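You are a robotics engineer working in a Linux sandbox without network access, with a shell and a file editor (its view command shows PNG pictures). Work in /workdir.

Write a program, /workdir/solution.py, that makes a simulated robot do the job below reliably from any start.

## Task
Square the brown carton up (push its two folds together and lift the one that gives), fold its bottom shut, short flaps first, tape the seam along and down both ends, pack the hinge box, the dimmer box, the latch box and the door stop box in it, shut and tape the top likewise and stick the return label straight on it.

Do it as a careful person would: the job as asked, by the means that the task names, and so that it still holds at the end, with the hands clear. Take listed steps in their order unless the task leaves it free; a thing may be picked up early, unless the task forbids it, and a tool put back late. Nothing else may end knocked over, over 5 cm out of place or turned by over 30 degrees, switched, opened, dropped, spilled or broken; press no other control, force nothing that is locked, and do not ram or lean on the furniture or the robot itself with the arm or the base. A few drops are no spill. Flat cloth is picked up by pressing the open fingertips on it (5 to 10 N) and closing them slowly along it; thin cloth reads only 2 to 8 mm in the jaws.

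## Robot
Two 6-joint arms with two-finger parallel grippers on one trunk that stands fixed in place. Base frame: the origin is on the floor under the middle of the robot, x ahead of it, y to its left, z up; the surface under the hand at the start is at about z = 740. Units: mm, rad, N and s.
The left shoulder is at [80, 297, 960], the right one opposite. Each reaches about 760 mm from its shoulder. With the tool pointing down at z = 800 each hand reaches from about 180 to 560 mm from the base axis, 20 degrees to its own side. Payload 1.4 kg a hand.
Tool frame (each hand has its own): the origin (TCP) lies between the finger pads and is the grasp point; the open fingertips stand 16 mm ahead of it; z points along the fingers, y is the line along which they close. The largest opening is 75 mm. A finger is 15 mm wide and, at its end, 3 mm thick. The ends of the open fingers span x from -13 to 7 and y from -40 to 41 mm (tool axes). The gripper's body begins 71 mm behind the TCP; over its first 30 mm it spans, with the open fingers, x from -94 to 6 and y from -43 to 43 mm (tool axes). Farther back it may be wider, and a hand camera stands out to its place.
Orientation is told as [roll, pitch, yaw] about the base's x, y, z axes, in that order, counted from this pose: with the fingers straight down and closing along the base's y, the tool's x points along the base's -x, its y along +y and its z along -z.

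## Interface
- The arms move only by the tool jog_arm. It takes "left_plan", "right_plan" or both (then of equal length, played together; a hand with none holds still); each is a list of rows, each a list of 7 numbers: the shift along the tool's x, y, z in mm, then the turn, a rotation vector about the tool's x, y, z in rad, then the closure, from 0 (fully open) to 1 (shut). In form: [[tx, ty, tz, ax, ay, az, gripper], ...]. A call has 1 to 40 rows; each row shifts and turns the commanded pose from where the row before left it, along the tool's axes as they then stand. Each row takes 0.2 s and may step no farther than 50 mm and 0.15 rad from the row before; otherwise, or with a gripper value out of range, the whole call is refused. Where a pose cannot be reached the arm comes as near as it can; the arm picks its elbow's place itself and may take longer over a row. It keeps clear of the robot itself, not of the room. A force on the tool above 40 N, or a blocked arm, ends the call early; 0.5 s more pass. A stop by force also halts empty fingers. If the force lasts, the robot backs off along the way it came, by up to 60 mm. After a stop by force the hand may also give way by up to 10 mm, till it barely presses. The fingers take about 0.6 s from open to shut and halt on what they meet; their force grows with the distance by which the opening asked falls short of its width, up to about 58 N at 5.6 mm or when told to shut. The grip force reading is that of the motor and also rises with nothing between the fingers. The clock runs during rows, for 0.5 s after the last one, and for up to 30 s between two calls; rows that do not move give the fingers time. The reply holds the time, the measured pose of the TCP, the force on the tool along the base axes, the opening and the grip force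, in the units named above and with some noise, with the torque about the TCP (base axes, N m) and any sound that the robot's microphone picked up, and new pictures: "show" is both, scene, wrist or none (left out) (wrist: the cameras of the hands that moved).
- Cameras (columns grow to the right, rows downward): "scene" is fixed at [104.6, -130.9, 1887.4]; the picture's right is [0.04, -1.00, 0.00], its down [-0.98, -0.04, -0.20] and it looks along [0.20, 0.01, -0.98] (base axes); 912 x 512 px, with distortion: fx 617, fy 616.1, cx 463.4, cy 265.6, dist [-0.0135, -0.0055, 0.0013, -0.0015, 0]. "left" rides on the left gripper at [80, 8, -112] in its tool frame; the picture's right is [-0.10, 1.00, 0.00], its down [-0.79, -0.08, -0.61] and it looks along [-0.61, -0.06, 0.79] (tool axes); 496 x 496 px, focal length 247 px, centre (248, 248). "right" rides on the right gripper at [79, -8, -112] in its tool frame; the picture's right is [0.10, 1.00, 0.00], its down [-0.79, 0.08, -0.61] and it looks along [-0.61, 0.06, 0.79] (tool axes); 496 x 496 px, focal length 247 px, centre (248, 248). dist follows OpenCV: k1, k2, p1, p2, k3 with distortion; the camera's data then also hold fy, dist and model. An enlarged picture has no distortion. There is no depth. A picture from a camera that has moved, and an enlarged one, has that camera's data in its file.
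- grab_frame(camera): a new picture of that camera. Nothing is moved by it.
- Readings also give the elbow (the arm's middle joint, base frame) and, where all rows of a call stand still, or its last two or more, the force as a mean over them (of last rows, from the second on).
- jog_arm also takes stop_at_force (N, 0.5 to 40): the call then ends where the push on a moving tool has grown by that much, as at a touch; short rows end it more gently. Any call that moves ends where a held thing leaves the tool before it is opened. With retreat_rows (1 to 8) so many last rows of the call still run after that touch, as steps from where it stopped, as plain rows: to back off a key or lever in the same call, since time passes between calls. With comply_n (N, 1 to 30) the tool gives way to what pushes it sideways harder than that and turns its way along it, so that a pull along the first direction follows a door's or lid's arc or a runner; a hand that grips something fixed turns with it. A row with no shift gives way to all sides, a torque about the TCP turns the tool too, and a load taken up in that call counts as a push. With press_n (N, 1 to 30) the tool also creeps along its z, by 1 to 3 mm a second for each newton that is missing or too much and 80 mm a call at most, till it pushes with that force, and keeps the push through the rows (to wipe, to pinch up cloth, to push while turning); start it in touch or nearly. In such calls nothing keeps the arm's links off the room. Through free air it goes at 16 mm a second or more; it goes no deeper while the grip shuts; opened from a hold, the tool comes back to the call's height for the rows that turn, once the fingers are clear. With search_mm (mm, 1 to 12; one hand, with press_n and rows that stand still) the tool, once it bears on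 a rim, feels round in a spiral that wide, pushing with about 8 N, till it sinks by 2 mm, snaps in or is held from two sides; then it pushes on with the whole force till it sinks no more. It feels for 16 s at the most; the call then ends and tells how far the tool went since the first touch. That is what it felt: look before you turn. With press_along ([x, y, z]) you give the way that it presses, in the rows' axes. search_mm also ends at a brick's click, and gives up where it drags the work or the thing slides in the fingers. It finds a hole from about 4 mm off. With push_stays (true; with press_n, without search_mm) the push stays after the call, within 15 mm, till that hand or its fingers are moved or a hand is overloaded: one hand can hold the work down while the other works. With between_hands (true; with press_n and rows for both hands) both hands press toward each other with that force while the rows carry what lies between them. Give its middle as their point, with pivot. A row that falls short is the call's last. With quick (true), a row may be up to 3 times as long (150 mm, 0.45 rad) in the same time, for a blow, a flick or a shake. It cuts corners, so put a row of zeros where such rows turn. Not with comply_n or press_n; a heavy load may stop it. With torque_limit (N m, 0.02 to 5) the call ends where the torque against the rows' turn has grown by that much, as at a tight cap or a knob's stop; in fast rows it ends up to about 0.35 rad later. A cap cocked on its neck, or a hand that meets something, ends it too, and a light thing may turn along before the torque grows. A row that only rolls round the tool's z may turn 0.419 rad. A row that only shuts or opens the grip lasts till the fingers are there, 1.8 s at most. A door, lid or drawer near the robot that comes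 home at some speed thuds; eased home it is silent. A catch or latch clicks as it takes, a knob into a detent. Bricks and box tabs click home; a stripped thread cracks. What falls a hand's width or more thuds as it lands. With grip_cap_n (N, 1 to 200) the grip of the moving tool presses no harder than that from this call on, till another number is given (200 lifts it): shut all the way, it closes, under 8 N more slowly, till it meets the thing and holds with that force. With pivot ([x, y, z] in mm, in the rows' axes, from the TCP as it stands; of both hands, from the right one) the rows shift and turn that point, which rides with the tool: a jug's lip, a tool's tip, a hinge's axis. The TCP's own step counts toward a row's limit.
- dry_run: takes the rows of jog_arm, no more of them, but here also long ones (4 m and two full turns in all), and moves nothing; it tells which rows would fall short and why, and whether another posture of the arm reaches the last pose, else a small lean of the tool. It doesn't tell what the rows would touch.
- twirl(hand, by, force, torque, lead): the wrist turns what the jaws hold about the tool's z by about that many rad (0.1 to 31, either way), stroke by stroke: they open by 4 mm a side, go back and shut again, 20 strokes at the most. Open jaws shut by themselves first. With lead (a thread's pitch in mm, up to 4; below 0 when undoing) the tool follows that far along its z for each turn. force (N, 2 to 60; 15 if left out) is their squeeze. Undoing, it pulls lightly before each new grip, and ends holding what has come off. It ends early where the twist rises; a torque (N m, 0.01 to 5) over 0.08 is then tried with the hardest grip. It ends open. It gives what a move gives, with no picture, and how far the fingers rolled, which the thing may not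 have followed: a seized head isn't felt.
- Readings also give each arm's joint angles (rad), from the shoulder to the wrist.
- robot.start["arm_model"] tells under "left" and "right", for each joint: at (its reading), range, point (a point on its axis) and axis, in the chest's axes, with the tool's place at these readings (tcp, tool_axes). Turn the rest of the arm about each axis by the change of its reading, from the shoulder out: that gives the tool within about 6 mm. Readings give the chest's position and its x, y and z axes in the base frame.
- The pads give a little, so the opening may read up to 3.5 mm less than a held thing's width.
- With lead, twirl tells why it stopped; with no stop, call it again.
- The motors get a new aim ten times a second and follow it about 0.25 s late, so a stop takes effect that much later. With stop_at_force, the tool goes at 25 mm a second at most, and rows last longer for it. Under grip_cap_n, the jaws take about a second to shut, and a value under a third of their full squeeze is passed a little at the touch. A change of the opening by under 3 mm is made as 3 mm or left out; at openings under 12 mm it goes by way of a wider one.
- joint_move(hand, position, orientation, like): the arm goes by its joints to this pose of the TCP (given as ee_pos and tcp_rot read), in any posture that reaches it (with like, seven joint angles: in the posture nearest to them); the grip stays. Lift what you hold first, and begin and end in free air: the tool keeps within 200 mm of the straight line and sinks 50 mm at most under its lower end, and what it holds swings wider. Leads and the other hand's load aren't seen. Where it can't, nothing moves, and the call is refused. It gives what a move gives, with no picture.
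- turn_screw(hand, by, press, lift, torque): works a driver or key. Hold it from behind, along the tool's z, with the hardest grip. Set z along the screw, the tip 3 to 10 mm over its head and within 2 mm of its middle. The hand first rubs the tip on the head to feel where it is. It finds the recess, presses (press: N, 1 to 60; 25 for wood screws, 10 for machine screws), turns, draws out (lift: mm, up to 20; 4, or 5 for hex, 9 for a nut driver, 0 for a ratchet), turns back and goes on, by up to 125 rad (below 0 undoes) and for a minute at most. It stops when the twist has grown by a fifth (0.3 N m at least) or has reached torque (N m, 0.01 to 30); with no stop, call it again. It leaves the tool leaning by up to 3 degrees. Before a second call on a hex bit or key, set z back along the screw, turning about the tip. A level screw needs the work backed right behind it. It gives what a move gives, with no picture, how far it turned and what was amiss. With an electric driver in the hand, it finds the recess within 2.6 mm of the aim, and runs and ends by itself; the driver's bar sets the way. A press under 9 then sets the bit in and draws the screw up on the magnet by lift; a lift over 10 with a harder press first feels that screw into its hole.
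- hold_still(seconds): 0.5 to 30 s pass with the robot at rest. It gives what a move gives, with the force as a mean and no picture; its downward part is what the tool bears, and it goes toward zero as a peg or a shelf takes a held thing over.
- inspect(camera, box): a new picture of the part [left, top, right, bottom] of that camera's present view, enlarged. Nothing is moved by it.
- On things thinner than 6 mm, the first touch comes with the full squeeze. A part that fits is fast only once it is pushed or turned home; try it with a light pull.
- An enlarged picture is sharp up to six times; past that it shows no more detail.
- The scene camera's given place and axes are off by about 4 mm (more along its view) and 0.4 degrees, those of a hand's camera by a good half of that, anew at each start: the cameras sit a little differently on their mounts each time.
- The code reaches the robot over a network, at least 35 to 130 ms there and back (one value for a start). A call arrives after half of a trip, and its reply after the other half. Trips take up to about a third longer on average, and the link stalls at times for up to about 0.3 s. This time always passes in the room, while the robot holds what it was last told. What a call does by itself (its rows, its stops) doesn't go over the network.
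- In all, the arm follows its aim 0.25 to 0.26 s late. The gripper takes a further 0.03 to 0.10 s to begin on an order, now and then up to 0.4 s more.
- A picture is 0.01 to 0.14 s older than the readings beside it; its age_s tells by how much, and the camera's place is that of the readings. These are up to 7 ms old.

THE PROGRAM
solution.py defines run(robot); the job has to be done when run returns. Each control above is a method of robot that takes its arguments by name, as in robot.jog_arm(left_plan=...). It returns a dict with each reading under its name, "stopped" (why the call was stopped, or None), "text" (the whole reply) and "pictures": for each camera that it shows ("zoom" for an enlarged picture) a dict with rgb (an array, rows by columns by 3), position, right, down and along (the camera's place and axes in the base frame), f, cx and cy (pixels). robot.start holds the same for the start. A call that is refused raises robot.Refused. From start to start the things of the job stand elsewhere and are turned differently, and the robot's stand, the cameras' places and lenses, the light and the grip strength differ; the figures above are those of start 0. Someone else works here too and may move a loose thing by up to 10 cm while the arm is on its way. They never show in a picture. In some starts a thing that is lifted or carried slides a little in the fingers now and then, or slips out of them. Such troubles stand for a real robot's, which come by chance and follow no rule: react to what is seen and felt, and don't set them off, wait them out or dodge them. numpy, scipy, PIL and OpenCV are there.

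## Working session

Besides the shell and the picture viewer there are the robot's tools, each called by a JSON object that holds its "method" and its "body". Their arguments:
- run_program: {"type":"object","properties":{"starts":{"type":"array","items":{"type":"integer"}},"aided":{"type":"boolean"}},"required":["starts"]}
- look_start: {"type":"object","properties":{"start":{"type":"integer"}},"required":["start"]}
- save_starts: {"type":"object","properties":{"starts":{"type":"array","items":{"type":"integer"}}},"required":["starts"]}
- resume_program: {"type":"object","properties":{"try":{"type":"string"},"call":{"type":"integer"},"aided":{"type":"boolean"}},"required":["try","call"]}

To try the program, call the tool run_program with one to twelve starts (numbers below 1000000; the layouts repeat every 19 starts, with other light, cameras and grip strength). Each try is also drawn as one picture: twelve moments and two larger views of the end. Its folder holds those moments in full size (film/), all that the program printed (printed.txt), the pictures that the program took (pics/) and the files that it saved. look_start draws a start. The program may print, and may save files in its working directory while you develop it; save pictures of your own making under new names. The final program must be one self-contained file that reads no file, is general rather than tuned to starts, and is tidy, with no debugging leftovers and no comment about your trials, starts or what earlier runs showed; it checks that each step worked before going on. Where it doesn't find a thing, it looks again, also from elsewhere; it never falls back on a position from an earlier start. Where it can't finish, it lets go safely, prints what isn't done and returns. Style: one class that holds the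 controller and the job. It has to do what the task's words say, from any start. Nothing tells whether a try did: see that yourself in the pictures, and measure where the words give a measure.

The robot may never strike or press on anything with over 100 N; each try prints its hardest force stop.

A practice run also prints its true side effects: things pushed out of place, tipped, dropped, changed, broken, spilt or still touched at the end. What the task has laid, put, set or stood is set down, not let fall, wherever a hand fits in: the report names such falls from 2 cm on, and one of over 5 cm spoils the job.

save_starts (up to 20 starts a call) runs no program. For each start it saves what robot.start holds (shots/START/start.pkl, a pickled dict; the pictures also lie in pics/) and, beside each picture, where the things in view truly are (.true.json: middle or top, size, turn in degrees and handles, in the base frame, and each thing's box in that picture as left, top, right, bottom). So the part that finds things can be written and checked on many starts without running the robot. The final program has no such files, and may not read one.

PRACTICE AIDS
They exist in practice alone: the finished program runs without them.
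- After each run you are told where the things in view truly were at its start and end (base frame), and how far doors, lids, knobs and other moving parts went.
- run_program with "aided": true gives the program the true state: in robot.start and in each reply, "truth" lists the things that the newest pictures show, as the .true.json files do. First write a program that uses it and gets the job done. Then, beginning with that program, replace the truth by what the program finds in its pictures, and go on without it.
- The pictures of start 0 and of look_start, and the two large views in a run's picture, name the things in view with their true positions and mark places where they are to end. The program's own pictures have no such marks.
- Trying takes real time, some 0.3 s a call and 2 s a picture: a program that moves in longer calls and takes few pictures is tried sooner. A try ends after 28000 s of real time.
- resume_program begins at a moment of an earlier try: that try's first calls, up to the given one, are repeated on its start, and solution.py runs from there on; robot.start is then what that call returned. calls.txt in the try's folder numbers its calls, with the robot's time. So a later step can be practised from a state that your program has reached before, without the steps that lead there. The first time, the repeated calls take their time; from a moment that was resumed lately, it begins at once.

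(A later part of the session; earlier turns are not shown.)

```bash
cd /workdir && cat src/10_motion* src/12_planning*
```

```text
class Job:
    """The controller of the two arms and the packing job."""

    def __init__(self, robot):
        self.robot = robot
        self.last = robot.start
        self.offset = {h: np.zeros(6) for h in HANDS}
        self.lens_error = {c: Pose() for c in HANDS + ("scene",)}
        self.scene = View("scene", robot.start["pictures"]["scene"])
        self.lens = {h: View(h, robot.start["pictures"][h]) for h in HANDS}
        self.mount = {h: self.read(h).inv() @ self.lens[h].told for h in HANDS}
        self.sent = {h: self.read(h) for h in HANDS}
        self.goal = dict(self.sent)
        self.load = {h: None for h in HANDS}
        self.grip = {h: 0.0 for h in HANDS}
        self.held = {h: None for h in HANDS}
        self.carried = {h: None for h in HANDS}
        self.hold = {}
        self.extra = {h: np.zeros(3) for h in HANDS}
        self.point = {h: vec(0, 0, 16) for h in HANDS}
        self.things, self.spots, self.shape, self.grey = {}, {}, {}, {}
        self.carton, self.guesses, self.seen_at = None, [], None

    # ---- poses: "read" is what the motors tell, all others are corrected by the joint offsets

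    def read(self, hand):
        return Pose(self.last[hand + "_ee_pos"], Rotation.from_euler("xyz", self.last[hand + "_tcp_rot"]).as_matrix() @ DOWN)

    def corrected(self, hand, pose):
        return forward(hand, inverse(hand, pose)[0] + self.offset[hand])

    def at(self, hand):
        return self.corrected(hand, self.read(hand))

    def aim(self, hand):
        return self.goal[hand]

    def give(self, hand, pose):
        """How far the soft joints yield to the pose's push and to the weight in the hand."""
        push = pose.push
        if self.load[hand] is not None:
            weight, middle = self.load[hand]
            push = push + pose.pushing((0, 0, weight), pose(middle)).push
        return jacobian(hand, inverse(hand, pose)[0]).T @ push / STIFFNESS if push.any() else np.zeros(6)

    def spring(self, hand, point):
        """The arm's stiffness (N/mm, a matrix) at a point that rides with the tool."""
        pose = self.aim(hand)
        J = vec([pose.pushing(f, point).push for f in np.eye(3)]) @ jacobian(hand, inverse(hand, pose)[0])
        return np.linalg.inv(1000 * (J / STIFFNESS) @ J.T + 0.3 * np.eye(3))

    def room(self, hand, pose):
        """Least distance to a joint limit (degrees) or to the end of the reach (mm)."""
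        q, room = inverse(hand, pose)
        q = q - self.offset[hand]
        return min(room + 3 * (room > 3), np.degrees(np.minimum(q - LIMITS[:, 0], LIMITS[:, 1] - q)).min())

    def force(self, hand):
        return vec(self.last[hand + "_force"])

    def width(self, hand):
        return float(self.last[hand + "_grip_width"])

    # ---- motion

    def row(self, hand, pose, closure):
        """The row that leads from the pose last sent to this one."""
        self.goal[hand], self.grip[hand] = pose, closure
        q = inverse(hand, pose)[0] - self.offset[hand] + self.give(hand, pose)
        step = self.sent[hand].inv() @ forward(hand, np.clip(q, LIMITS[:, 0] + 0.005, LIMITS[:, 1] - 0.005))
        shift, turn = step.p, log(step.R)
        scale = 1 / max(1.0, norm(shift) / 49.5, norm(turn) / 0.149)
        self.sent[hand] = self.sent[hand] @ Pose(shift * scale, rot(turn * scale))
        return [round(float(v), 6) for v in np.r_[shift * scale, turn * scale, closure]]

    def play(self, plans, **options):
        """Play lists of (pose, closure), one a row. Returns False if the motion was stopped or fell short."""
        count, first = max(len(plan) for plan in plans.values()), 0
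        while first < count:
            rows, passed = {hand: [] for hand in plans}, {hand: [] for hand in plans}
            for (hand, plan), i in product(plans.items(), range(first, min(count, first + 40))):
                rows[hand].append(self.row(hand, *plan[min(i, len(plan) - 1)]))
                passed[hand].append((self.sent[hand], self.goal[hand]))
            self.last = self.robot.jog_arm(**{hand + "_plan": rows[hand] for hand in plans}, **options)
            short = dict(re.findall(r"(left|right) hand out of reach[^:]*: row (\d+)", self.last["text"]))
            if not self.last["stopped"] and not short:
                first += 40
                continue
            stopped = self.last["stopped"] or ""
            pressing = {h: self.goal[h] for h in HANDS if h not in plans and self.goal[h].push.any()}
            for hand in HANDS:
                if stopped or hand in short:
                    self.sent[hand], self.goal[hand] = self.read(hand), self.at(hand)
                elif hand in plans:
                    self.sent[hand], self.goal[hand] = passed[hand][int(short[OTHER[hand]]) - 1]
            if stopped and pressing:
                self.move(**pressing)
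            slip = re.search(r"row (\d+).*held thing left", stopped)
            if not slip or any(self.held[hand] is not None for hand in plans):
                return False
            first += max(1, int(slip[1]))  # card that yields between the fingers is no lost load
        return True

    def move(self, left=None, right=None, speed=150.0, spin=35.0, grip=None, rest=0, joints=False, **options):
        """Move through poses on straight lines (or by the joints), at mm/s and degrees/s."""
        ways = {h: w if isinstance(w, list) else [w] for h, w in (("left", left), ("right", right)) if w is not None}
        now = {h: self.aim(h) for h in ways}
        closure = {h: self.grip[h] if grip is None else grip.get(h, self.grip[h]) if isinstance(grip, dict) else grip for h in ways}
        plans = {h: [] for h in ways}
        for i in range(max(len(w) for w in ways.values())):
            goal = {h: w[min(i, len(w) - 1)] for h, w in ways.items()}
            seconds = 0.0
            for h in ways:
                probe = [self.between(h, now[h], goal[h], t, joints) for t in np.linspace(0, 1, 7 if joints else 2)]
                seconds = max(seconds, norm(goal[h].push[:3] - now[h].push[:3]) / 10)
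                for a, b in zip(probe, probe[1:]):
                    part = max(norm(b.p - a.p) / speed, np.degrees(norm(log(a.R.T @ b.R))) / spin)
                    seconds = max(seconds, part * (len(probe) - 1))
            count = max(1, int(np.ceil(seconds / 0.2 - 0.05)))
            for h in ways:
                plans[h] += [(self.between(h, now[h], goal[h], k / count, joints), closure[h]) for k in range(1, count + 1)]
            now = goal
        return self.play({h: plan + plan[-1:] * rest for h, plan in plans.items()}, **options)

    @staticmethod
    def between(hand, a, b, t, joints):
        if not joints:
            return a.toward(b, t)
        pose = forward(hand, (1 - t) * inverse(hand, a)[0] + t * inverse(hand, b)[0])
        return Pose(pose.p, pose.R, a.push + t * (b.push - a.push))

    def go(self, hand, way, **options):
        return self.move(**{hand: way}, **options)

    def jaws(self, hand, opening, rest=3, **options):
        """Set the opening in mm."""
        return self.go(hand, self.aim(hand), grip=float(np.clip(1 - opening / 75, 0, 1)), rest=rest, **options)

    def settle(self, within=0.8, tries=3, **goals):
        """Move to poses in free air, and take out what the joints' friction leaves over."""
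        sent = dict(goals)
        self.move(**sent, speed=60, rest=1)
        for _ in range(tries):
            misses = {h: goals[h].p - self.at(h).p for h in goals}
            if max(norm(m) for m in misses.values()) < within:
                break
            sent = {h: sent[h] + 0.8 * np.clip(misses[h], -8, 8) for h in goals}
            self.move(**sent, speed=60, rest=1)
        return {h: sent[h].p - goals[h].p for h in goals}

    def firm(self, cap=7.0, free=None, **options):
        """One short move in contact. What it falls short by adds to the push of the next, which makes the arms stiff.
        Along a hand's free direction the push stays as given."""
        goals = {h: options.pop(h) for h in HANDS if h in options}
        pushed = {h: Pose(g.p, g.R, g.push + g.pushing(self.extra[h], g(self.point[h])).push) for h, g in goals.items()}
        done = self.move(**pushed, **{"speed": 60, **options})
        for hand, goal in goals.items():
            point = goal(self.point[hand])
            keep = np.eye(3) - (np.outer(free[hand], free[hand]) if free and hand in free else 0)
            more = keep @ self.spring(hand, point) @ keep @ (point - self.at(hand)(self.point[hand]))
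            extra = self.extra[hand] + 0.6 * more
            self.extra[hand] = extra * min(1.0, cap / (norm(extra) + 1e-6))
        return done

    def resting(self, hand):
        """The hand's goal, shifted sideways to where its fingertips have come to rest."""
        aim = self.aim(hand).ahead(0)
        return aim + (self.at(hand)(0, 0, 16) - aim(0, 0, 16)) * (1, 1, 0)

    def ease(self, *hands):
        for hand in hands or HANDS:
            self.extra[hand] = np.zeros(3)

    @staticmethod
    def need(condition, trouble):
        if not condition:
            raise Failed(trouble)

    def on_track(self, *hands, within=18.0):
        for hand in hands:
            point = self.point[hand]
            self.need(norm(self.at(hand)(point) - self.aim(hand)(point)) < within, "the %s hand was held back" % hand)
    # ---- keeping clear of things

    def blocks(self, *without):
        found = {"table": [Block(Pose((0, 0, TABLE - 50)), (4000, 4000, 100))],
                 "trunk": [Block(Pose((-20, 0, 885)), (360, 820, 30)), Block(Pose((-50, 0, 1400)), (70, 70, 1000))],
                 "carton": self.carton.blocks() if self.carton else [], **self.things}
        return [block for name, blocks in found.items() if name not in without for block in blocks]

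    def balls(self, hand, pose=None, opening=None):
        q = pose if isinstance(pose, np.ndarray) else inverse(hand, pose or self.aim(hand))[0]
        if opening is None:
            opening = max(self.width(hand), 75 * (1 - self.grip[hand]))
        return arm_balls(hand, q, opening, self.held[hand])

    def rate(self, hand, way, blocks, opening=None, other=None, touching=0, enough=15.0, beat=-999.0):
        """The least of joint room (degrees) and clearance (mm) along a way. Blocks may be given pose by pose."""
        worst = enough
        for pose in way:
            worst = min(worst, self.room(hand, pose))
            if worst <= beat:
                return worst
        for i, pose in enumerate(way):
            balls = self.balls(hand, pose, opening)
            if touching:
                balls = balls[norm(balls[:, :3] - pose(0, 0, 16)) > touching]
            worst = min(worst, distance(balls, blocks[i] if isinstance(blocks[0], list) else blocks),
                        999 if other is None else ball_distance(balls, other) - 18)
            if worst <= beat:
                break
        return worst

    def choose(self, hand, make, options, blocks, opening=None, other=None, touching=0, enough=15.0, least=0.0, what="the work"):
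        """The first of the options whose way is rated high enough, or else the best."""
        option, rating = self.best(options, lambda o, beat: self.rate(hand, make(*o), blocks, opening, other, touching, enough, beat), enough)
        self.need(rating >= least, "the %s hand has no room for %s" % (hand, what))
        return option

    def raised(self, hand, up):
        """The hand's pose with the fingertips higher up, pitched outward as far as the reach asks."""
        pose = self.aim(hand)
        across = unit(np.cross(pose.p - (60, 300 * SIDE[hand], 0), UP))
        poses = (tip_at(pose(0, 0, 16) + up * UP, rot(across * np.radians(pitch)) @ pose.R) for pitch in range(0, 46, 3))
        return self.best(poses, lambda p, _: self.room(hand, p), 5)[0]

    def route(self, hand, goal, blocks, opening=None):
        """Joint angles to pass through on a free way to the goal (two random trees, then short cuts)."""
        other = self.balls(OTHER[hand])
        ends = [inverse(hand, pose)[0] for pose in (self.aim(hand), goal)]
        low, high = LIMITS[:, 0] + self.offset[hand] + 0.04, LIMITS[:, 1] + self.offset[hand] - 0.04

        def gap(balls):
            return min(distance(balls, blocks), ball_distance(balls, other) - 18)

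        end_balls = [self.balls(hand, q, opening) for q in ends]
        end_gaps = [gap(balls) - 2 for balls in end_balls]

        def free(a, b):
            t = 0.0
            while t < 1:
                balls = self.balls(hand, a + t * (b - a), opening)
                needed = min([20.0] + [g + 0.1 * norm(balls - e).max() for g, e in zip(end_gaps, end_balls)])
                spare = gap(balls) - needed
                if spare < 0:
                    return False
                t += (0.8 * spare + 6) / (100 * norm(self.balls(hand, a + (t + 0.01) * (b - a), opening) - balls).max() + 1e-6)
            return True

        if free(*ends):
            return ends[1:]
        random = np.random.default_rng(0)
        trees = [[[q]] for q in ends]
        for attempt in range(1500):
            own, far = trees[attempt % 2], trees[1 - attempt % 2]
            wish = ends[0] + random.uniform(0, 1, 6) * (ends[1] - ends[0]) + random.normal(0, 0.3 + attempt / 2000, 6)
            branch = min(own, key=lambda b: norm(b[-1] - wish))
            step = np.clip(wish, low, high) - branch[-1]
            q = branch[-1] + step * min(1.0, random.uniform(0.1, 0.9) / norm(step))
            if not free(q, branch[-1]):
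                continue
            own.append(branch + [q])
            meeting = min(far, key=lambda b: norm(b[-1] - q))
            if free(q, meeting[-1]):
                path = (own[-1] + meeting[::-1])[::1 - 2 * (attempt % 2)]
                for _ in range(40):
                    i, j = sorted(random.choice(len(path) - 1, 2, replace=False))
                    a, b = [path[k] + random.uniform() * (path[k + 1] - path[k]) for k in (i, j)]
                    if free(a, b):
                        path = path[:i + 1] + [a, b] + path[j + 1:]
                corners = [0]
                while corners[-1] < len(path) - 1:
                    i = corners[-1]
                    corners.append(next(j for j in range(len(path) - 1, i, -1) if j == i + 1 or free(path[i], path[j])))
                return [path[i] for i in corners[1:]]
        raise Failed("no free way for the %s arm" % hand)

    def travel(self, hand, goal, opening=None, blocks=None, speed=220.0):
        """Bring a hand to a pose through free air, around what stands in the way."""
        if goal.off(self.aim(hand), 100) < 0.5 and (opening is None or abs(1 - opening / 75 - self.grip[hand]) < 0.01):
            return
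        widest = None if opening is None else max(opening, self.width(hand))
        way = [forward(hand, q) for q in self.route(hand, goal, self.blocks() if blocks is None else blocks, widest)]
        if not self.go(hand, [pose for pose in way for _ in range(2)], joints=True, speed=speed, spin=40,
                       grip=None if opening is None else 1 - opening / 75):
            raise Failed("the %s arm was stopped on its way" % hand)

    def travel_both(self, **goals):
        """Bring hands to their (pose, opening), in an order in which neither is in the other's way."""
        gaps = {h: ball_distance(self.balls(h, *goals[h]), self.balls(OTHER[h])) for h in goals}
        first = max(goals, key=gaps.get)
        if gaps[first] < 35:
            self.watch(OTHER[first], self.carton.pose.p)
        for hand in sorted(goals, key=gaps.get, reverse=True):
            self.travel(hand, *goals[hand])

    def approach_carton(self, **goals):
        """Bring hands to their (pose, opening) at the carton, and see that it is still where it was. Gives it as seen from there."""
        self.travel_both(**goals)
        was = self.carton
        self.need(self.find_carton() < 14, "the carton was moved")
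        seen = self.carton
        self.put_carton(was)
        self.travel_both(**goals)
        return seen

    def watch(self, hand, point, turn=0, facing=None):
        """Take a hand out of the way, with its camera turned to a point: from the side that a wall is facing, or else so
        that the scene camera sees the point too."""
        side, eye = SIDE[hand], self.scene.pose.p
        sight = [Block(Pose(point + t * (eye - point), axes(eye - point, x=(1, 0, 0))), (330 * (1 - t), 330 * (1 - t), 150)) for t in (0.1, 0.25, 0.4, 0.55)]
        blocks, other = self.blocks(), self.balls(OTHER[hand])

        def pose(height, azimuth, radius, roll):
            wrist = vec(60, 300 * side, height) + rz(side * (azimuth + turn)) @ vec(radius, 0, 0)
            aim = unit(point - wrist)
            return Pose(wrist, pointing(heading(aim), -np.degrees(np.arcsin(aim[2])), side * roll)) @ Pose((44, 0, 166))

        def rating(goal, beat):
            if self.rate(hand, [goal], blocks, 75, other, enough=40, beat=5) <= 5 or distance(self.balls(hand, goal, 75), blocks) < 30:
                return -900.0
            return distance(self.balls(hand, goal, 75), sight) if facing is None else unit((goal @ self.mount[hand]).p - point) @ facing - 0.45

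        places = ((1170, 1110), (5, 25, -15, 50), (250, 320, 200)) if facing is None else ((1100, 1030), (0, 12), (300, 450, 520, 550))
        goal, _ = self.best((pose(*o) for o in product(*places, (0, 45, -45))), rating, 0)
        if norm(goal.p - self.aim(hand).p) > 25:
            self.travel(hand, goal, 75)
```

```bash
cd /workdir && cat src/07_vision* src/22_seeing* src/25_handling*
```

```text
COLOURS = {"card": (30, 20, 0.21), "tape": (31, 12, 0.55), "red": (0, 16, 0.3), "yellow": (48, 12.5, 0.52), "green": (130, 45, 0.16),
           "blue": (220, 30, 0.25)}  # hue, its spread and least saturation, with the table's grey for white


def cast(origin, rays, blocks):
    """How far each ray runs to each block (9999 where it misses)."""
    R, half = vec([b.pose.R for b in blocks]), vec([b.size for b in blocks])[:, None] / 2
    start, pace = (origin - vec([b.pose.p for b in blocks]))[:, None] @ R, 1 / (rays @ R + 1e-12)
    enter, leave = (-start * pace - half * abs(pace)).max(2), (-start * pace + half * abs(pace)).min(2)
    return np.where((enter < leave) & (enter > 0), enter, 9999)


def edge_points(parts):
    """Points along the edges of blocks: each one's block, its place in the block's axes and the edge's axis."""
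    step = max(b.size.max() for b in parts) / 14
    found = []
    for n, axis in product(range(len(parts)), range(3)):
        count = round(parts[n].size[axis] / step)
        found += [np.r_[n, np.roll(((i + 0.5) / count - 0.5, a, b), axis) * parts[n].size, np.eye(3)[axis]]
                  for i, a, b in product(range(count), (-0.5, 0.5), (-0.5, 0.5))]
    found = vec(found)
    return found[:, 0].astype(int), found[:, 1:4], found[:, 4:]


class View:
    """A picture with the place and lens of its camera."""

    def __init__(self, name, picture):
        self.name, self.rgb = name, picture["rgb"]
        R = np.column_stack([picture[k] for k in ("right", "down", "along")])
        self.told = self.pose = Pose(picture["position"], Rotation.from_matrix(R).as_matrix())
        self.f = vec(picture["f"], picture.get("fy") or picture["f"])
        self.c = vec(picture["cx"], picture["cy"])
        self.dist = None if picture.get("dist") is None else vec(picture["dist"])
        self.size = vec(self.rgb.shape[1], self.rgb.shape[0])
        self.hands = self.balls = self.grey = self.grid = self.arm_depth = self.depth = None
        self.maps, self.strain = {}, 0.5

    def project(self, points):
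        """Pixels (from the picture's corner) of points; those behind the camera land far outside."""
        d = (np.asarray(points, float) - self.pose.p) @ self.pose.R
        depth = np.maximum(d[..., 2], 1e-3)
        x, y = np.clip(d[..., 0] / depth, -50, 50), np.clip(d[..., 1] / depth, -50, 50)
        if self.dist is not None:
            k1, k2, p1, p2, k3 = self.dist
            r2 = np.minimum(x * x + y * y, 2.0)
            k = 1 + r2 * (k1 + r2 * (k2 + r2 * k3))
            x, y = x * k + 2 * p1 * x * y + p2 * (r2 + 2 * x * x), y * k + p1 * (r2 + 2 * y * y) + 2 * p2 * x * y
        return np.stack([x, y], -1) * self.f + self.c

    def rays(self, pixels):
        """Unit rays through pixels, in the camera's axes."""
        xy = (np.atleast_2d(pixels) - self.c) / self.f
        if self.dist is not None:
            xy = cv2.undistortPoints(xy[:, None], np.eye(3), self.dist)[:, 0]
        return unit(np.c_[xy, np.ones(len(xy))])

    def inside(self, pixels, border=2):
        return ((pixels > border) & (pixels < self.size - border)).all(-1)

    def sample(self, pixels, image):
        uv = (pixels * image.shape[1] / self.size[0] - 0.5).astype(np.float32)
        return cv2.remap(image, uv[..., 0], uv[..., 1], cv2.INTER_LINEAR, borderMode=cv2.BORDER_REPLICATE)

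    def screen(self, blocks):
        """Note how far the camera sees in each direction before the arms or these blocks are in the way."""
        if self.arm_depth is None:
            columns, rows = np.int32(self.size * 112 / self.size[1])
            self.grid = self.rays((np.mgrid[:rows, :columns][::-1].reshape(2, -1).T + 0.5) * self.size / (columns, rows)) @ self.pose.R.T
            balls = self.balls - np.r_[self.pose.p, -2]
            balls = balls[norm(balls[:, :3]) > balls[:, 3] + 25]
            ahead = self.grid @ balls[:, :3].T
            hit = ahead > np.sqrt(norm(balls[:, :3]) ** 2 - balls[:, 3] ** 2)
            self.arm_depth = np.where(hit, ahead - balls[:, 3], 9999).min(1).reshape(rows, columns)
        depth = np.minimum(self.arm_depth, cast(self.pose.p, self.grid, blocks).min(0).reshape(self.arm_depth.shape))
        self.depth = cv2.erode(np.float32(depth), np.ones((3, 3)))
        return self

    def sees(self, points):
        """The pixels of points (rows by columns of them), and which of them are in sight."""
        pixels = self.project(points)
        return pixels, self.inside(pixels) & (self.sample(pixels, self.depth) > norm(points - self.pose.p) - 8)

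    def likeness(self, colour):
        """How much each pixel is of a colour, from 0 to 1. Print that the colour surrounds counts with it."""
        if colour not in self.maps:
            hue, depth, light = cv2.split(cv2.cvtColor(np.float32(cv2.GaussianBlur(self.rgb, (0, 0), 0.7) / self.grey), cv2.COLOR_RGB2HSV))
            if colour == "white":
                like = ramp(light, 1.2, 1.6) * ramp(depth, 0.28, 0.14)
            else:
                middle, spread, least = COLOURS[colour]
                like = ramp(depth, least - 0.08, least + 0.08) * ramp(abs(wrap(hue - middle)), 1.2 * spread, 0.8 * spread) * ramp(light, 0.1, 0.22)
            like = np.float32(like)
            if colour not in ("card", "tape"):
                patches = cv2.findContours(np.uint8(like > 0.5), cv2.RETR_EXTERNAL, cv2.CHAIN_APPROX_SIMPLE)[0]
                filled = np.zeros_like(like)
                for patch in patches:
                    cv2.fillPoly(filled, [patch if colour == "white" else cv2.convexHull(patch)], 1)
                like = np.maximum(like, cv2.erode(filled, np.ones((3, 3))))
            self.maps[colour] = like
        return self.maps[colour]

    def outline(self, parts, edges, reach):
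        """Hold the outline of coloured blocks against the picture. For each edge point on it: the point's number, the way
        outward, how far that way the colour ends (mm), how clearly it does, and how much colour lies within the point."""
        owner, local, along = edges
        R, middle = vec([b.pose.R for b in parts])[owner], vec([b.pose.p for b in parts])[owner]
        points = np.einsum("nij,nj->ni", R, local) + middle
        facing = (np.einsum("nji,nj->ni", R, self.pose.p - points) * local > 0) & (along == 0)
        k = np.flatnonzero((facing.sum(1) == 1) & self.sees(points[None])[1][0])
        out = unit(np.cross(np.einsum("nij,nj->ni", R[k], along[k]), points[k] - self.pose.p))
        out *= np.sign(np.sum(out * (points[k] - middle[k]), 1))[:, None]
        colours = np.array([b.colour for b in parts] + [""])
        first = [np.vstack([cast(self.pose.p, unit(points[k] + mm * out - self.pose.p), parts), np.full(len(k), 9000)]).argmin(0) for mm in (-0.3, 3, 11)]
        own = colours[owner[k]]
        keep = (own != "") & (colours[first[0]] == own) & (colours[first[1]] != own) & (colours[first[2]] != own)
        k, out, own = k[keep], out[keep], own[keep]
        if not len(k):
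            return k, out, *np.zeros((3, 0))
        steps = np.linspace(-1, 1, 20) * (reach + 2 * norm(points[k] - self.pose.p) / self.f[0])[:, None]
        pixels, seen = self.sees(points[k, None] + steps[..., None] * out[:, None])
        like = sum((own == colour)[:, None] * self.sample(pixels, self.likeness(colour)) for colour in set(own))
        gain = np.cumsum(seen * (like - 0.5), 1)
        top = gain[:, :-1].max(1)
        belief = np.exp(3 * (gain[:, :-1] - top[:, None]))
        end = np.sum(belief * (steps[:, 1:] + steps[:, :-1]), 1) / belief.sum(1) / 2
        return k, out, end, ramp(np.minimum(top, top - gain[:, -1]), 0.2, 1.5), like[:, :5].mean(1)


def fit(views, model, seeds, spread, reach=30):
    """Fit a model (numbers to coloured blocks) to pictures, each of which may be a little off. Gives the numbers that fit
    best, from the best of the seeds, and the share of the model's outline that the pictures bear out."""
    edges, count = edge_points(model(vec(seeds[0]))), len(spread)

    def places(x):
        parts = model(x)
        return np.einsum("nij,nj->ni", vec([b.pose.R for b in parts])[edges[0]], edges[1]) + vec([b.pose.p for b in parts])[edges[0]]

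    def improve(x, seed, reach):
        parts, points = model(x[:count]), places(x[:count])
        slopes = np.stack([places(x[:count] + step) - points for step in np.eye(count) * 0.1], -1) * 10
        A, b, borne, total = np.diag(spread ** -2), (seed - x) / spread ** 2, 0.0, 0.1
        for n, view in enumerate(views):
            own = np.r_[:count, count + 3 * n + np.arange(3)]
            k, out, end, clear, filled = view.outline([Block(p.pose + x[own[-3:]], p.size, p.colour) for p in parts], edges, reach)
            far = norm(points[k] - view.pose.p)
            doubt = 0.8 + far * (0.5 / view.f[0] + (0.0012 if view.name == "scene" else 0.002))
            trust = clear / (1 + end ** 2 / (doubt ** 2 + reach ** 2 / 3))
            J, weight = np.c_[np.einsum("ni,nij->nj", out, slopes[k]), out], trust / doubt ** 2 / 4
            A[np.ix_(own, own)] += J.T * weight @ J
            b[own] += J.T @ (weight * end)
            borne += np.sum((trust + filled / 2 - 0.5) / doubt)
            total += np.sum((1 - 0.7 * filled * (1 - clear)) / doubt)
        return x + np.linalg.solve(A, b), seed, borne / (total + 2)

    spread = np.r_[spread, np.repeat([view.strain + norm(view.pose.p - places(vec(seeds[0])).mean(0)) / 280 for view in views], 3)]
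    tries = [(np.r_[seed, np.zeros(3 * len(views))],) * 3 for seed in seeds]
    for n, reach in enumerate([reach, *np.geomspace(reach, 3, 7)]):
        tries = sorted((improve(x, seed, reach) for x, seed, _ in tries), key=lambda t: -t[2])[:max(2, 96 >> n)]
    return tries[0][0][:count], tries[0][2]



    # ---- seeing

    def views_of(self, point, radius, cameras=("scene", "left", "right")):
        """Enlarged pictures round a point, from those cameras that have it in view."""
        views = []
        for camera in cameras:
            whole = self.scene if camera == "scene" else self.lens[camera]
            if camera != "scene":
                whole.pose = self.at(camera) @ self.mount[camera]
            middle = whole.project(point)
            if whole.inside(middle, -40):
                half = radius * whole.f[0] / max(radius, (point - whole.pose.p) @ whole.pose.R[:, 2])
                box = np.r_[np.maximum(middle - half, 0), np.minimum(middle + half, whole.size)]
                views.append(self.look(camera, box if (box[2:] - box[:2]).max() < 0.85 * whole.size[0] else None))
        return views

    def screened(self, views, *without):
        """The views, knowing what the arms and the known things hide in them."""
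        for view in views:
            if view.balls is None:
                arms = {h: arm_balls(h, inverse(h, read)[0] + self.offset[h], width) for h, (read, width) in view.hands.items()}
                view.balls = np.vstack([*arms.values(), *[chain(arms[h][-1], (70, 300 * SIDE[h], 940, 55), 4) for h in HANDS]])
            view.grey = self.grey.get(view.name)
        return [view.screen(self.blocks("table", *without)) for view in views]

    def learn_grey(self, views):
        """The colour of the table in each camera."""
        table = np.stack(np.meshgrid(np.arange(260, 620, 12), np.arange(-460, 500, 12), TABLE), -1)[:, :, 0]
        for name in ("scene",) + HANDS:
            found = np.vstack([v.sample(v.sees(table)[0], v.rgb)[v.sees(table)[1]] for v in self.screened(views) if v.name == name])
            self.grey[name] = np.median(found[np.ptp(found, axis=1) < 0.3 * found.max(1)], 0)

    @staticmethod
    def hints(views, colour, height, across, near, within):
        """Places where the cameras agree on a patch of a colour, at some height and of some size."""
        steps = np.arange(-within, within + 1, 8)
        grid = np.stack(np.meshgrid(near[0] + steps[abs(steps) < 560], near[1] + steps, TABLE + height), -1)[:, :, 0]
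        like, count = 0.0, 0.7
        for view in views:
            pixels, seen = view.sees(grid)
            like, count = like + seen * view.sample(pixels, view.likeness(colour)), count + seen
        heat = cv2.GaussianBlur(like / count, (0, 0), across / 28) - 0.7 * cv2.GaussianBlur(like / count, (0, 0), across / 10)
        peaks = heat == cv2.dilate(heat, np.ones((across // 8 | 1,) * 2))
        return grid[peaks][np.argsort(-heat[peaks])[:3], :2]

    def search(self, name, views, near=(400, 0), within=760):
        """Fit a thing to the views, near where it was (within 0) or farther round. It is noted if they bear it out."""
        views, found = self.screened(views, name), []

        def spot(x):
            return spot_at(*x) + 2 * Carton.BOARD * self.in_carton(x) * UP

        for shape in SHAPES[name] if within else [self.shape[name]]:
            if within:
                seeds = [(*place, yaw) for place in self.hints(views, *shape.patch, near, within) for yaw in shape.yaws]
            else:
                seeds = [(*near[:2], self.spots[name].yaw())]
            found.append((*fit(views, lambda x: shape.parts(spot(x)), seeds, (40, 40, 30), max(30, shape.patch[2] / 3)), shape))
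            if found[-1][1] > 0.5:
                break
        x, score, shape = max(found, key=lambda f: f[1])
        self.note("search", name, within, x, score * 100)
        if name in BOXES and name in self.spots:
            x[2] = self.spots[name].yaw() + wrap(x[2] - self.spots[name].yaw(), 180)
        if score > (0.28 if within else 0.36):
            self.put(name, spot(x), shape)
            return True
        return False

    def put(self, name, spot, shape=None):
        self.spots[name], self.shape[name] = spot, shape or self.shape[name]
        if name == "carton":
            self.carton = Carton(spot, None, 2)
        else:
            self.things[name] = self.shape[name].blocks(spot)

    def look_round(self, point, radius):
        """Pictures of a place from several sides, taken with the hands that are free."""
        views, free = [], [h for h in HANDS if self.held[h] is None and not self.aim(h).push.any()]
        for turn in (25, 0):
            for hand in free:
                self.watch(hand, point, turn)
            views += self.views_of(point, radius)
        return views

    def find(self, name):
        """Look for a thing where it was last seen, then round about, then from elsewhere. Tells how far it has moved."""
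        was, radius = self.spots[name], 80 + self.shape[name].patch[2]
        self.need(self.search(name, self.views_of(was.p, radius), was.p, 0) or self.search(name, self.views_of(was.p, radius + 120), was.p, 160)
                  or self.search(name, self.look_round(was.p, 600)), "the %s is not to be seen" % name)
        return self.spots[name].off(was, radius / 3)

    def find_all(self, views):
        self.learn_grey(views)
        for name in SHAPES:
            for y in (0, -300, 300, None):
                if self.search(name, views):
                    break
                self.need(y is not None, "the %s is not to be seen" % name)
                views += self.look_round(vec(450, y, TABLE), 600)
        self.homes = dict(self.spots)
        self.table = cv2.convexHull(np.float32(np.vstack([b.corners() for b in self.blocks("table", "trunk")])[:, :2]))

    def find_carton(self, views=None):
        """Measure where the carton is, how square, and which of the guesses holds. Tells how far it has moved."""
        def measure(guess, ring):
            here = vec(*guess.spot.p[:2], guess.spot.yaw(), guess.square)
            loose = 15 if guess.square > 10 and max(*guess.upper, *guess.lower) < 70 else 0.2
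            seeds = [here + (x, y, 0, 0) for x, y in product(60 * np.arange(-ring, ring + 1), repeat=2)]
            x, score = fit(views, lambda x: guess.moved(spot_at(*x[:3]), x[3]).blocks(), seeds, (40, 40, 20, loose))
            self.note("carton", ring, x, score * 100)
            return guess.moved(spot_at(*x[:3]), max(x[3], 2)), score - 0.04 * (guess is not was)

        was = self.carton
        for ring in (0, 1, 2):
            views = self.screened(self.look_round(was.pose.p, 380) if ring == 2 else views or self.views_of(was.pose.p, 260), "carton")
            carton, score = max((measure(guess, ring) for guess in [was] + self.guesses), key=lambda found: found[1])
            if score > 0.48 - 0.05 * ring:
                self.put_carton(carton)
                self.guesses = []
                return carton.spot.off(was.spot, 100)
        raise Failed("the carton is not to be seen")

    def see_carton(self):
        """The carton as it is seen with both hands out of the way."""
        if self.seen_at != self.last["time"]:
            for hand in HANDS:
                self.watch(hand, self.carton.pose.p)
            self.find_carton()
            self.seen_at = self.last["time"]
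        return self.carton

    def find_held(self, hand):
        """Measure how a thing sits in the hand."""
        name, tool, hold = self.carried[hand], self.at(hand), self.hold[hand]
        views = self.screened(self.views_of((tool @ hold.inv())(0, 0, 25), 50 + self.shape[name].patch[2]))

        def held(x):
            return hold @ Pose(x[:3], rot(np.radians(x[3:])))

        x, score = fit(views, lambda x: self.shape[name].parts(tool @ held(x).inv()), [(0, 0, 0, 0, pitch, 0) for pitch in (0, -8, 8)],
                       (8, 1.5, 6, 1.5, 8, 1.5), 16)
        self.note("held", x, score * 100)
        self.need(score > 0.25 and self.still_holds(hand), "the %s is not seen in the hand" % name)
        self.carry(hand, name, held(x))

    # ---- taking things and setting them down

    def carry(self, hand, name, hold):
        """Note what the hand holds, and its pose from the thing's spot."""
        shape = self.shape[name]
        self.hold[hand], self.carried[hand], self.things[name] = hold, name, []
        self.load[hand], self.held[hand] = (shape.weight, hold.inv()(shape.middle)), placed(hold.inv(), shape.balls)

    def unload(self, hand, spot=None):
        name = self.carried[hand]
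        self.put(name, spot or self.spots[name])
        self.carried[hand] = self.load[hand] = self.held[hand] = None

    def still_holds(self, hand):
        return self.carried[hand] and abs(self.width(hand) + 1.5 - self.shape[self.carried[hand]].width) < 5 and self.last[hand + "_grasp_force"] > 4

    def take(self, hand, name, grasp):
        """Grip a thing and lift it. Returns False if it no longer lies where it was seen."""
        shape = self.shape[name]
        above = self.spots[name] @ grasp + 65 * UP, max(55, shape.width + 16)
        self.travel(hand, *above)
        if self.find(name) > 12:
            return False
        self.travel(hand, *above)
        goal = self.spots[name] @ grasp
        goal += self.settle(within=1.5, **{hand: goal + 36 * UP})[hand]
        self.go(hand, goal, speed=50, rest=1)
        self.jaws(hand, 0, rest=6, grip_cap_n=shape.squeeze)
        hold = self.spots[name].inv() @ self.at(hand)
        self.carry(hand, name, hold + (0, grasp.p[1] - hold.p[1], 0))
        self.need(self.still_holds(hand), "the %s was missed" % name)
        self.need(self.go(hand, goal + 60 * UP, speed=60, rest=2) and self.still_holds(hand), "the %s slipped out" % name)
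        return True

    def set_down(self, hand, spot=None):
        """Set the held thing down on a spot or else in the carton, and go back up."""
        def plan():
            places = [spot + up * UP for up in (70, 12, 0)] if spot else self.way_in()
            return places[-1], [place @ self.hold[hand] for place in places]

        name = self.carried[hand]
        self.travel(hand, plan()[1][0], speed=170)
        self.find_held(hand)
        place, poses = plan()
        trim = self.settle(within=2, **{hand: poses[0]})[hand]
        for pose in poses[1:-1]:
            self.need(self.go(hand, pose + trim, speed=80, rest=1), "the %s slipped out" % name)
            self.note("down", self.at(hand).p - pose.p)
            self.on_track(hand, within=16)
            trim += np.clip(0.7 * (pose.p - self.at(hand).p), -4, 4)
        self.go(hand, poses[-1] + trim, speed=40)
        self.load[hand] = None
        self.go(hand, poses[-1] + trim * (1, 1, 0) - 3 * UP, rest=2)
        self.note("put", self.at(hand).p - poses[-1].p)
        self.need(spot or self.at(hand).p[2] < poses[-1].p[2] + 10, "the %s landed on something" % name)
        self.unload(hand, place)
        self.jaws(hand, max(45, self.shape[name].width + 7), grip_cap_n=200)
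        self.go(hand, poses[-2::-1], speed=90)

    def back_off(self, *hands):
        """Stop pushing and draw the hands up. What they still carry is put back, and what they have lost is looked for."""
        lost = [h for h in hands if self.carried[h] and not self.still_holds(h)]
        names = [self.carried[h] for h in lost]
        for hand in lost:
            self.unload(hand)
        self.ease(*hands)
        self.point.update({h: vec(0, 0, 16) for h in hands})
        self.move(**{h: self.at(h) for h in hands}, rest=3,
                  grip={h: min(self.grip[h], 0.6) for h in hands if not self.carried[h] and self.width(h) > 1})
        for hand in hands:
            tip = self.aim(hand)(0, 0, 16)
            rise = max(60, TABLE + 225 - tip[2]) if self.in_carton(tip) else 60
            self.go(hand, [self.raised(hand, rise * t) for t in (1 / 3, 2 / 3, 1)], speed=80)
        for hand in hands:
            if self.carried[hand]:
                self.set_down(hand, self.spots[self.carried[hand]])
        for name in names:
            self.find(name)

    def repeat(self, step, done, what, hands=HANDS, tries=5):
        """Take a step till its result is there. After a mishap the hands back off first."""
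        mishap = False
        for attempt in range(tries + 1):
            self.attempt = attempt
            try:
                if mishap:
                    self.back_off(*hands)
                mishap = False
                if done():
                    return
                if attempt < tries:
                    step()
            except Failed as trouble:
                print("While %s, %s." % (what, trouble))
                mishap = True
        raise Failed("%s did not succeed" % what)
```

```bash
cd /workdir && cat src/28_layout* src/30_squaring* src/40_turning* src/80_job*
```

```text
    # ---- where the work is done

    def on_table(self, point):
        return cv2.pointPolygonTest(self.table, (float(point[0]), float(point[1])), True)

    @staticmethod
    def best(options, rating, enough):
        """The first option that is rated high enough, or else the best, with its rating."""
        found, top = None, -999.0
        for option in options:
            this = rating(option, top)
            if this > top:
                found, top = option, this
            if top >= enough:
                break
        return found, top

    @staticmethod
    def spots_round(x, y, yaw, xs, ys, yaws=(0,)):
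        return [spot_at(x + dx, y + dy, yaw + turn) for dx, dy, turn in sorted(product(xs, ys, yaws), key=lambda d: norm(vec(d) * (1, 1, 3)))]

    def standing_room(self, spot, blocks):
        """How well the standing carton keeps clear of blocks, and stays on the table."""
        foot = Block(spot + 20 * UP, np.r_[2 * Carton.HALF[:2], 16])
        return min(distance(foot.balls(), blocks), 45 + min(self.on_table(corner) for corner in foot.corners()))

    def plan_spots(self):
        """Spots for folding the flaps, for taping and for packing, as the arms need them and the room allows, and the zone
        that the carton passes through."""
        fixed = self.blocks("table", "trunk", "carton", "gun", *BOXES)

        def standing(spot, _=None):
            return self.standing_room(spot, fixed)

        def taping(spot, beat):
            rating = self.standing_room(spot, fixed + self.things["gun"])
            for height in (Carton.ON_FLAPS, Carton.ON_BOTTOM):
                if rating > beat:
                    rating = min(rating, self.plan_stroke(spot + height * UP, Gun.BACKHAND, self.blocks("table", "carton", "gun", *BOXES))[-1])
            return rating

        def lying(spot):
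            return Block(spot @ Pose((77, 0, 20)), (188, 247, 40))

        def packing(spot, _):
            return min(standing(spot), distance(vec([(*spot(0, 0, 20), 150)]), fixed), distance(lying(spot).balls(), fixed) + 15)

        self.tape_spot = self.best(self.spots_round(455, -20, 57, range(-45, 61, 15), range(-40, 121, 20), (-6, 0, 6, 12)), taping, 14)[0]
        self.fold_spot = self.best(self.spots_round(425, 5, 22, range(-40, 81, 10), (0, 15)), standing, 22)[0]
        pack = self.best(self.spots_round(405, 85, 18, range(-40, 81, 10), (0, 15)), packing, 22)[0]
        self.pack_spots = pack, pack @ Pose(R=rz(-98))
        begin, end = self.opening_spots()
        self.zone = [lying(pack), Block(begin @ Pose((0, -85, 20)), (250, 400, 40)), Block(end + 20 * UP, (250, 230, 40))] + [
            Block(spot + 95 * UP, np.r_[2 * Carton.HALF[:2], 190]) for t in np.linspace(0, 1, 5)
            for spot in (self.tape_spot.toward(self.fold_spot, t), pack.toward(self.pack_spots[1], t))]

    # ---- squaring up

    @staticmethod
    def fold_at(hand, square):
        """Where a hand's fold lies, from the carton's spot."""
        return vec(0, 116, np.interp(square, (20, 45), (-1.6, 2))) if hand == "left" else vec(0, -118 - 166 * cos(square), 166 * sin(square) - 1.2)

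    def on_fold(self, hand, spot, square, along, pitch, lean, shift=(0, 0, 0), force=(0, 0, 0)):
        """The corner of the shut fingertips on a fold."""
        side = SIDE[hand]
        if hand == "left":
            lean += np.interp(square, (50, 100), (0, 50 - lean))
        R = spot.R @ rx(-side * lean) @ ry(-pitch) @ DOWN
        self.point[hand] = vec(7, -3 * side, 16)
        point = spot(self.fold_at(hand, square) + (along, 0, 0) + shift)
        return Pose(point - R @ self.point[hand], R).pushing(spot.R @ vec(force), point)

    def opening_spots(self):
        """Where the carton is opened (out from under the trunk) and where it slides to as its right fold rises."""
        spot = self.carton.spot
        begin = spot + (max(0.0, 352 + 120 * abs(sin(spot.yaw())) - spot.p[0]), 0, 0)
        slides = np.linspace(max(0.0, begin.p[1] - 40), 0, 8)
        around = self.blocks("table", "carton", *BOXES)
        return begin, self.best((begin @ Pose((0, -slide, 0)) for slide in slides),
                                lambda end, _: distance(Block(end + 20 * UP, (272, 247, 16)).balls(), around), 30)[0]

    def square_up(self):
        """Push the two folds together, lift the right one and bend the carton past square, so that it stays open."""
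        spot, first, (begin, end) = self.carton.spot, self.carton.square, self.opening_spots()
        blocks, lift = self.blocks("table", "carton"), (0, 1.5, -1.5, 3)[self.attempt % 4]

        def slid(square):
            return begin.toward(end, ramp(cos(square), cos(np.clip(first, 25, 80)), 0))

        def way(hand, *style):
            out = (0, 9 * SIDE[hand], 0)
            ready = self.on_fold(hand, spot, first, *style, out)
            return [ready + 70 * UP, ready] + [self.on_fold(hand, slid(a), a, *style) for a in (first, max(first, 50), 100, 117 - 17 * SIDE[hand])]

        def styles(along):
            found = {}
            for hand, pitches, leans in (("left", (25, 10, 40, 0, -15), (28, 18)), ("right", (35, 22, 48, 8), (20, 12, 30))):
                found[hand] = self.best(product([along], pitches, leans), lambda o, beat: self.rate(hand, way(hand, *o), blocks, 0, beat=beat), 7)
            return found

        style = self.best(map(styles, (0, -20, 20, -38, 38)), lambda found, _: min(found[h][1] for h in HANDS), 7)[0]
        self.note("styles", str(style))
        self.need(min(style[h][1] for h in HANDS) > -3, "there is no room at the carton's folds")
        style = {h: style[h][0] for h in HANDS}
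        spot = self.approach_carton(**{h: (way(h, *style[h])[0], 0) for h in HANDS}).spot
        self.guesses = [self.carton.moved(slid(2 * square), square) for square in (20, 45, 70)]
        trim = self.settle(**{h: way(h, *style[h])[1] + lift * UP * (h == "right") for h in HANDS})

        def squeeze(place, square, force, shift=0.0):
            toward = unit(self.fold_at("left", square) - self.fold_at("right", square))
            return {"left": self.on_fold("left", place, square, *style["left"], force=(0, -force * toward[1], -0.7 * (square < 30))),
                    "right": self.on_fold("right", place, square, *style["right"], (0, 0, shift), force * toward)}

        def span():
            return norm(self.at("left")(self.point["left"]) - self.at("right")(self.point["right"]))

        pushes = (spot, 2, 0), (spot, 2, 8), (begin, 2, 8), (begin, 10, 8), (begin, 10, 16), (begin, 13, 19)
        for place, square, force in pushes if first < 15 else ((spot, first, 0), (spot, first, 3)):
            self.move(**{h: goal + trim[h] for h, goal in squeeze(place, square, force, lift).items()}, speed=35, rest=2)
            self.note("press", square, force, span())
            self.need(span() > norm(self.fold_at("left", square) - self.fold_at("right", square)) - 25, "a finger slipped off its fold")
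        for square in (a for a in (18, 24, 31, 38, 46, 55, 64, 73, 82, 91, 100) if a > first):
            arm = 240 * 170 * sin(square) / norm(self.fold_at("left", square) - self.fold_at("right", square))
            self.firm(**squeeze(slid(square), square, min(16.0, 520 / arm)), cap=4, speed=30,
                      free={"left": UP, **({"right": spot.R[:, 1]} if square < 35 else {})})
            self.note("open", square, span())
            self.on_track("left", "right", within=30)
        self.ease()

        def press(square, moment, out=0.0):
            down = min(6.0, max(0.0, moment - 84) / (170 * sin(square - 90) + 34)) if square > 90 else 0
            return self.on_fold("right", end, square, *style["right"], (0, 0, 2 + out), (0, 0.2 * down + 0.5 * (moment > 0), -down))

        self.go("right", press(103, 400))
        away = self.aim("left").ahead(0)
        self.go("left", [away + end.R @ vec(0, 14, 8), away + end.R @ vec(0, 40, 70), away + end.R @ vec(0, 150, 150)])
        for square in (110, 118, 126, 133, 137) + (143, 148) * int(first > 55):
            self.firm(right=press(square, 400 + 12 * (square - 110)), cap=2.5, rest=2 * (square > 135))
            self.note("bend", square)
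        self.ease()
        self.go("right", [press(a, 6 * (a - 80)) for a in range(130, 89, -8)] + [press(85, 0, 12), press(85, 0, 45)], speed=60)
        self.carton = self.carton.moved(end, 78)

    # ---- turning the carton

    def stand_up(self, spot, height):
        """Take the lying carton by the near flap of its roof and rock it over its far edge onto its far end."""
        carton = self.carton
        foot = vec(-Carton.HALF[0], 0, -height)
        reach = vec(Carton.WIDTH * (sin(carton.square) - 0.5), 0, Carton.LONG + 68) - foot
        poise = np.degrees(np.arctan2(reach[2], reach[0]))
        start = Pose(carton.flap(2)(0, 0, 68), carton.spot.R)
        end = spot @ Pose((foot[0], -Carton.WIDTH / 2 * cos(carton.square), 0))

        def pose(turn, roll, dip, steep, tilt):
            rise = ry(tilt - 90) @ reach
            place = start.toward(end @ Pose((max(rise[0], 0), 0, 0)), np.clip((tilt - 15) / (poise - 15), 0, 1))
            R = place.R @ ry(np.clip(tilt + 8, dip, steep)) @ pointing(turn, 0, roll)
            bearing = np.interp(tilt, (poise - 22, poise - 10, poise - 3, poise + 2, 80, 90), (0, -11, -11, 8, 8, 0))
            return Pose(np.r_[place.p[:2], TABLE + rise[2] - bearing if tilt else start.p[2]], R).ahead(-7)

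        def way(*option):
            return [pose(*option, 0).ahead(-45)] + [pose(*option, t) for t in (0, 25, 42, poise, 75, 90)]

        hand, loose = "right", max(poise + 6, 58)
        options = [(turn, roll, dip, steep) for dip, steep, turn, roll in product((24, 30, 36), (60, 52), (0, 15, -15, 30), (90, -90))]
        option = self.choose(hand, way, options, self.blocks("carton"), 34, enough=8, what="standing the carton up")
        self.approach_carton(**{hand: (way(*option)[0], 40)})
        standing = Carton(spot, height, carton.square, carton.upper, carton.lower)
        self.guesses = [standing]
        self.go(hand, pose(*option, 0), speed=60, rest=1)
        self.pinch(hand)
        self.go(hand, [pose(*option, t) for t in np.linspace(5, loose, 12)], speed=80)
        self.note("poised")
        self.go(hand, [pose(*option, t) for t in np.linspace(loose, 80, 4)], speed=70, grip=1 - 15 / 75)
        self.go(hand, [pose(*option, t) for t in (85, 90)], speed=50, grip=1 - 24 / 75, rest=2)
        self.go(hand, [pose(*option, 90), pose(*option[:3], 48, 90).ahead(-20) + 28 * UP], speed=60, grip=0.4)
        self.carton, self.guesses = standing, [carton]

    def topple(self, spot):
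        """Lift the carton by its near upper corners between two fingertips, so that it swings over, and lay it on its far wall."""
        point = vec(-62, 0, 27)
        reach = point - (Carton.HALF[0], 0, -Carton.ON_FLAPS)
        arc = [spot @ Pose(ry(tilt) @ reach - (Carton.ON_FLAPS, 0, 0)) for tilt in (50, 58, 66, 74, 81, 87, 90)]
        first = self.carton.pose @ Pose(point)
        high = Pose(np.r_[first.p[:2], arc[0].p[2] + 10], first.R)

        def goal(hand, cant, lean, axle, gap=0.0, force=0.0, weight=0.0):
            side = SIDE[hand]
            R = axle.R @ rx(-side * cant) @ ry(-lean) @ DOWN
            self.point[hand] = vec(np.clip(lean, -7, 7), side * 37.5, 16)
            touch = axle(0, side * (Carton.HALF[1] + gap), 0)
            return Pose(touch - R @ self.point[hand], R).pushing(axle.R @ vec(0, -side * force, weight / 2), touch)

        def style(hand, leans, *places):
            return vec(self.choose(hand, lambda *o: [goal(hand, *o, *place) for place in places], product((42, 52), leans),
                                   self.blocks("carton"), 75, enough=10, what="the carton's ends"))

        styles = {h: (style(h, (25, 10, 40, -10, 55, 70), (first + 45 * UP, 15), (first,), (high,)),
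                      style(h, (25, 10, -10), (arc[0] + 10 * UP,), (arc[-1],))) for h in HANDS}

        def both(t, *place):
            return {h: goal(h, *(1 - t) * styles[h][0] + t * styles[h][1], *place) for h in HANDS}

        self.approach_carton(**{h: (pose, 75) for h, pose in both(0, first + 45 * UP, 15).items()})
        lying = Carton(spot, None, 90, self.carton.lower[[0, 1, 3, 2]], self.carton.upper[[0, 1, 3, 2]])
        self.guesses = [lying, lying.moved(spot.toward(self.carton.spot, 0.7))]
        self.settle(within=1.5, **both(0, first, 10))
        for force in (0, 4, 9):
            self.firm(**both(0, first, -1, force), free={"left": first.R[:, 1]}, cap=4)
            self.note("clamp", force)
        self.on_track("left", "right")
        for t, axle in ([(0, first.toward(high, t)) for t in (0.2, 0.45, 0.7, 1)]
                        + [(t, high.toward(arc[0] + 10 * UP, t)) for t in np.linspace(0, 1, 7)[1:]] + [(1, axle) for axle in arc]):
            weight = np.interp(axle.p[2], (arc[0].p[2] - 5, high.p[2]), (1.3, 2.5))
            self.firm(**both(t, axle, -1, 9, weight), free={"left": axle.R[:, 1]}, cap=4)
            self.note("topple", axle.p[2])
            self.on_track("left", "right", within=25)
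        self.ease()
        self.move(**{h: [both(1, arc[-1], 18)[h], both(1, arc[-1] + 50 * UP, 18)[h]] for h in HANDS}, speed=60)
        self.carton, self.guesses = lying, [self.carton]

    # ---- the job

    def get_ready(self):
        """Find everything, and move boxes out of the carton's way."""
        def in_the_way():
            return [name for name in self.loose() if distance(self.things[name][0].balls(), self.zone) < 12]

        self.find_all(self.survey())
        self.plan_spots()
        self.repeat(lambda: self.shift_box(in_the_way()[0]), lambda: not in_the_way(), "making room", ["left"], 10)

    def open_carton(self):
        self.repeat(self.square_up, lambda: self.see_carton().square > 68, "squaring the carton up")

    def set_upright(self, spot, height):
        self.repeat(lambda: self.stand_up(spot, height), lambda: self.see_carton().height, "standing the carton up")

    def bottom_up(self):
        self.rest = self.gun_rest()
        self.move_gun(self.rest, Gun.FOREHAND)
        self.set_upright(Pose(self.fold_spot.p, self.carton.spot.R), Carton.ON_FLAPS)

    def close(self):
        self.repeat(self.seal, self.taped, "shutting and taping", tries=4)

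    def turn_over(self):
        self.repeat(lambda: self.topple(self.pack_spots[0] @ Pose((35, 0, 0))), lambda: not self.see_carton().height, "laying the carton over")
        self.set_upright(self.pack_spots[0], Carton.ON_BOTTOM)

    def pack(self):
        self.repeat(self.pack_next, lambda: not self.loose(), "packing", ["left"], 20)
        self.repeat(lambda: self.turn_carton(self.pack_spots[0]), lambda: self.carton.spot.off(self.pack_spots[0], 100) < 45,
                    "turning the carton back", ["left"])

    def label(self):
        """Turn the carton so that the right hand can lay the label along the seam, and stick it on."""
        here, around = self.carton.spot, self.blocks("table", "trunk", "carton", *BOXES)
        spot, _ = self.best(self.spots_round(450, -25, 100, range(-45, 61, 15), range(-20, 81, 20)),
                            lambda spot, _: min(self.standing_room(here.toward(spot, t), around) for t in (0.3, 0.6, 1)), 16)
        self.repeat(lambda: self.swivel(spot), lambda: self.see_carton().spot.yaw() > 90, "turning the carton")
        self.repeat(self.stick_label, self.labelled, "sticking the label on", tries=3)

    def put_gun_back(self):
        self.move_gun(self.homes["gun"], Gun.FOREHAND)
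        self.watch("right", self.carton.pose.p)

    def stages(self):
        return [("finding the things", self.get_ready), ("squaring the carton up", self.open_carton), ("standing it bottom up", self.bottom_up),
                ("shutting and taping the bottom", self.close), ("turning it over", self.turn_over), ("packing the boxes", self.pack),
                ("shutting and taping the top", self.close), ("putting the tape gun back", self.put_gun_back),
                ("sticking the label on", self.label)]
```

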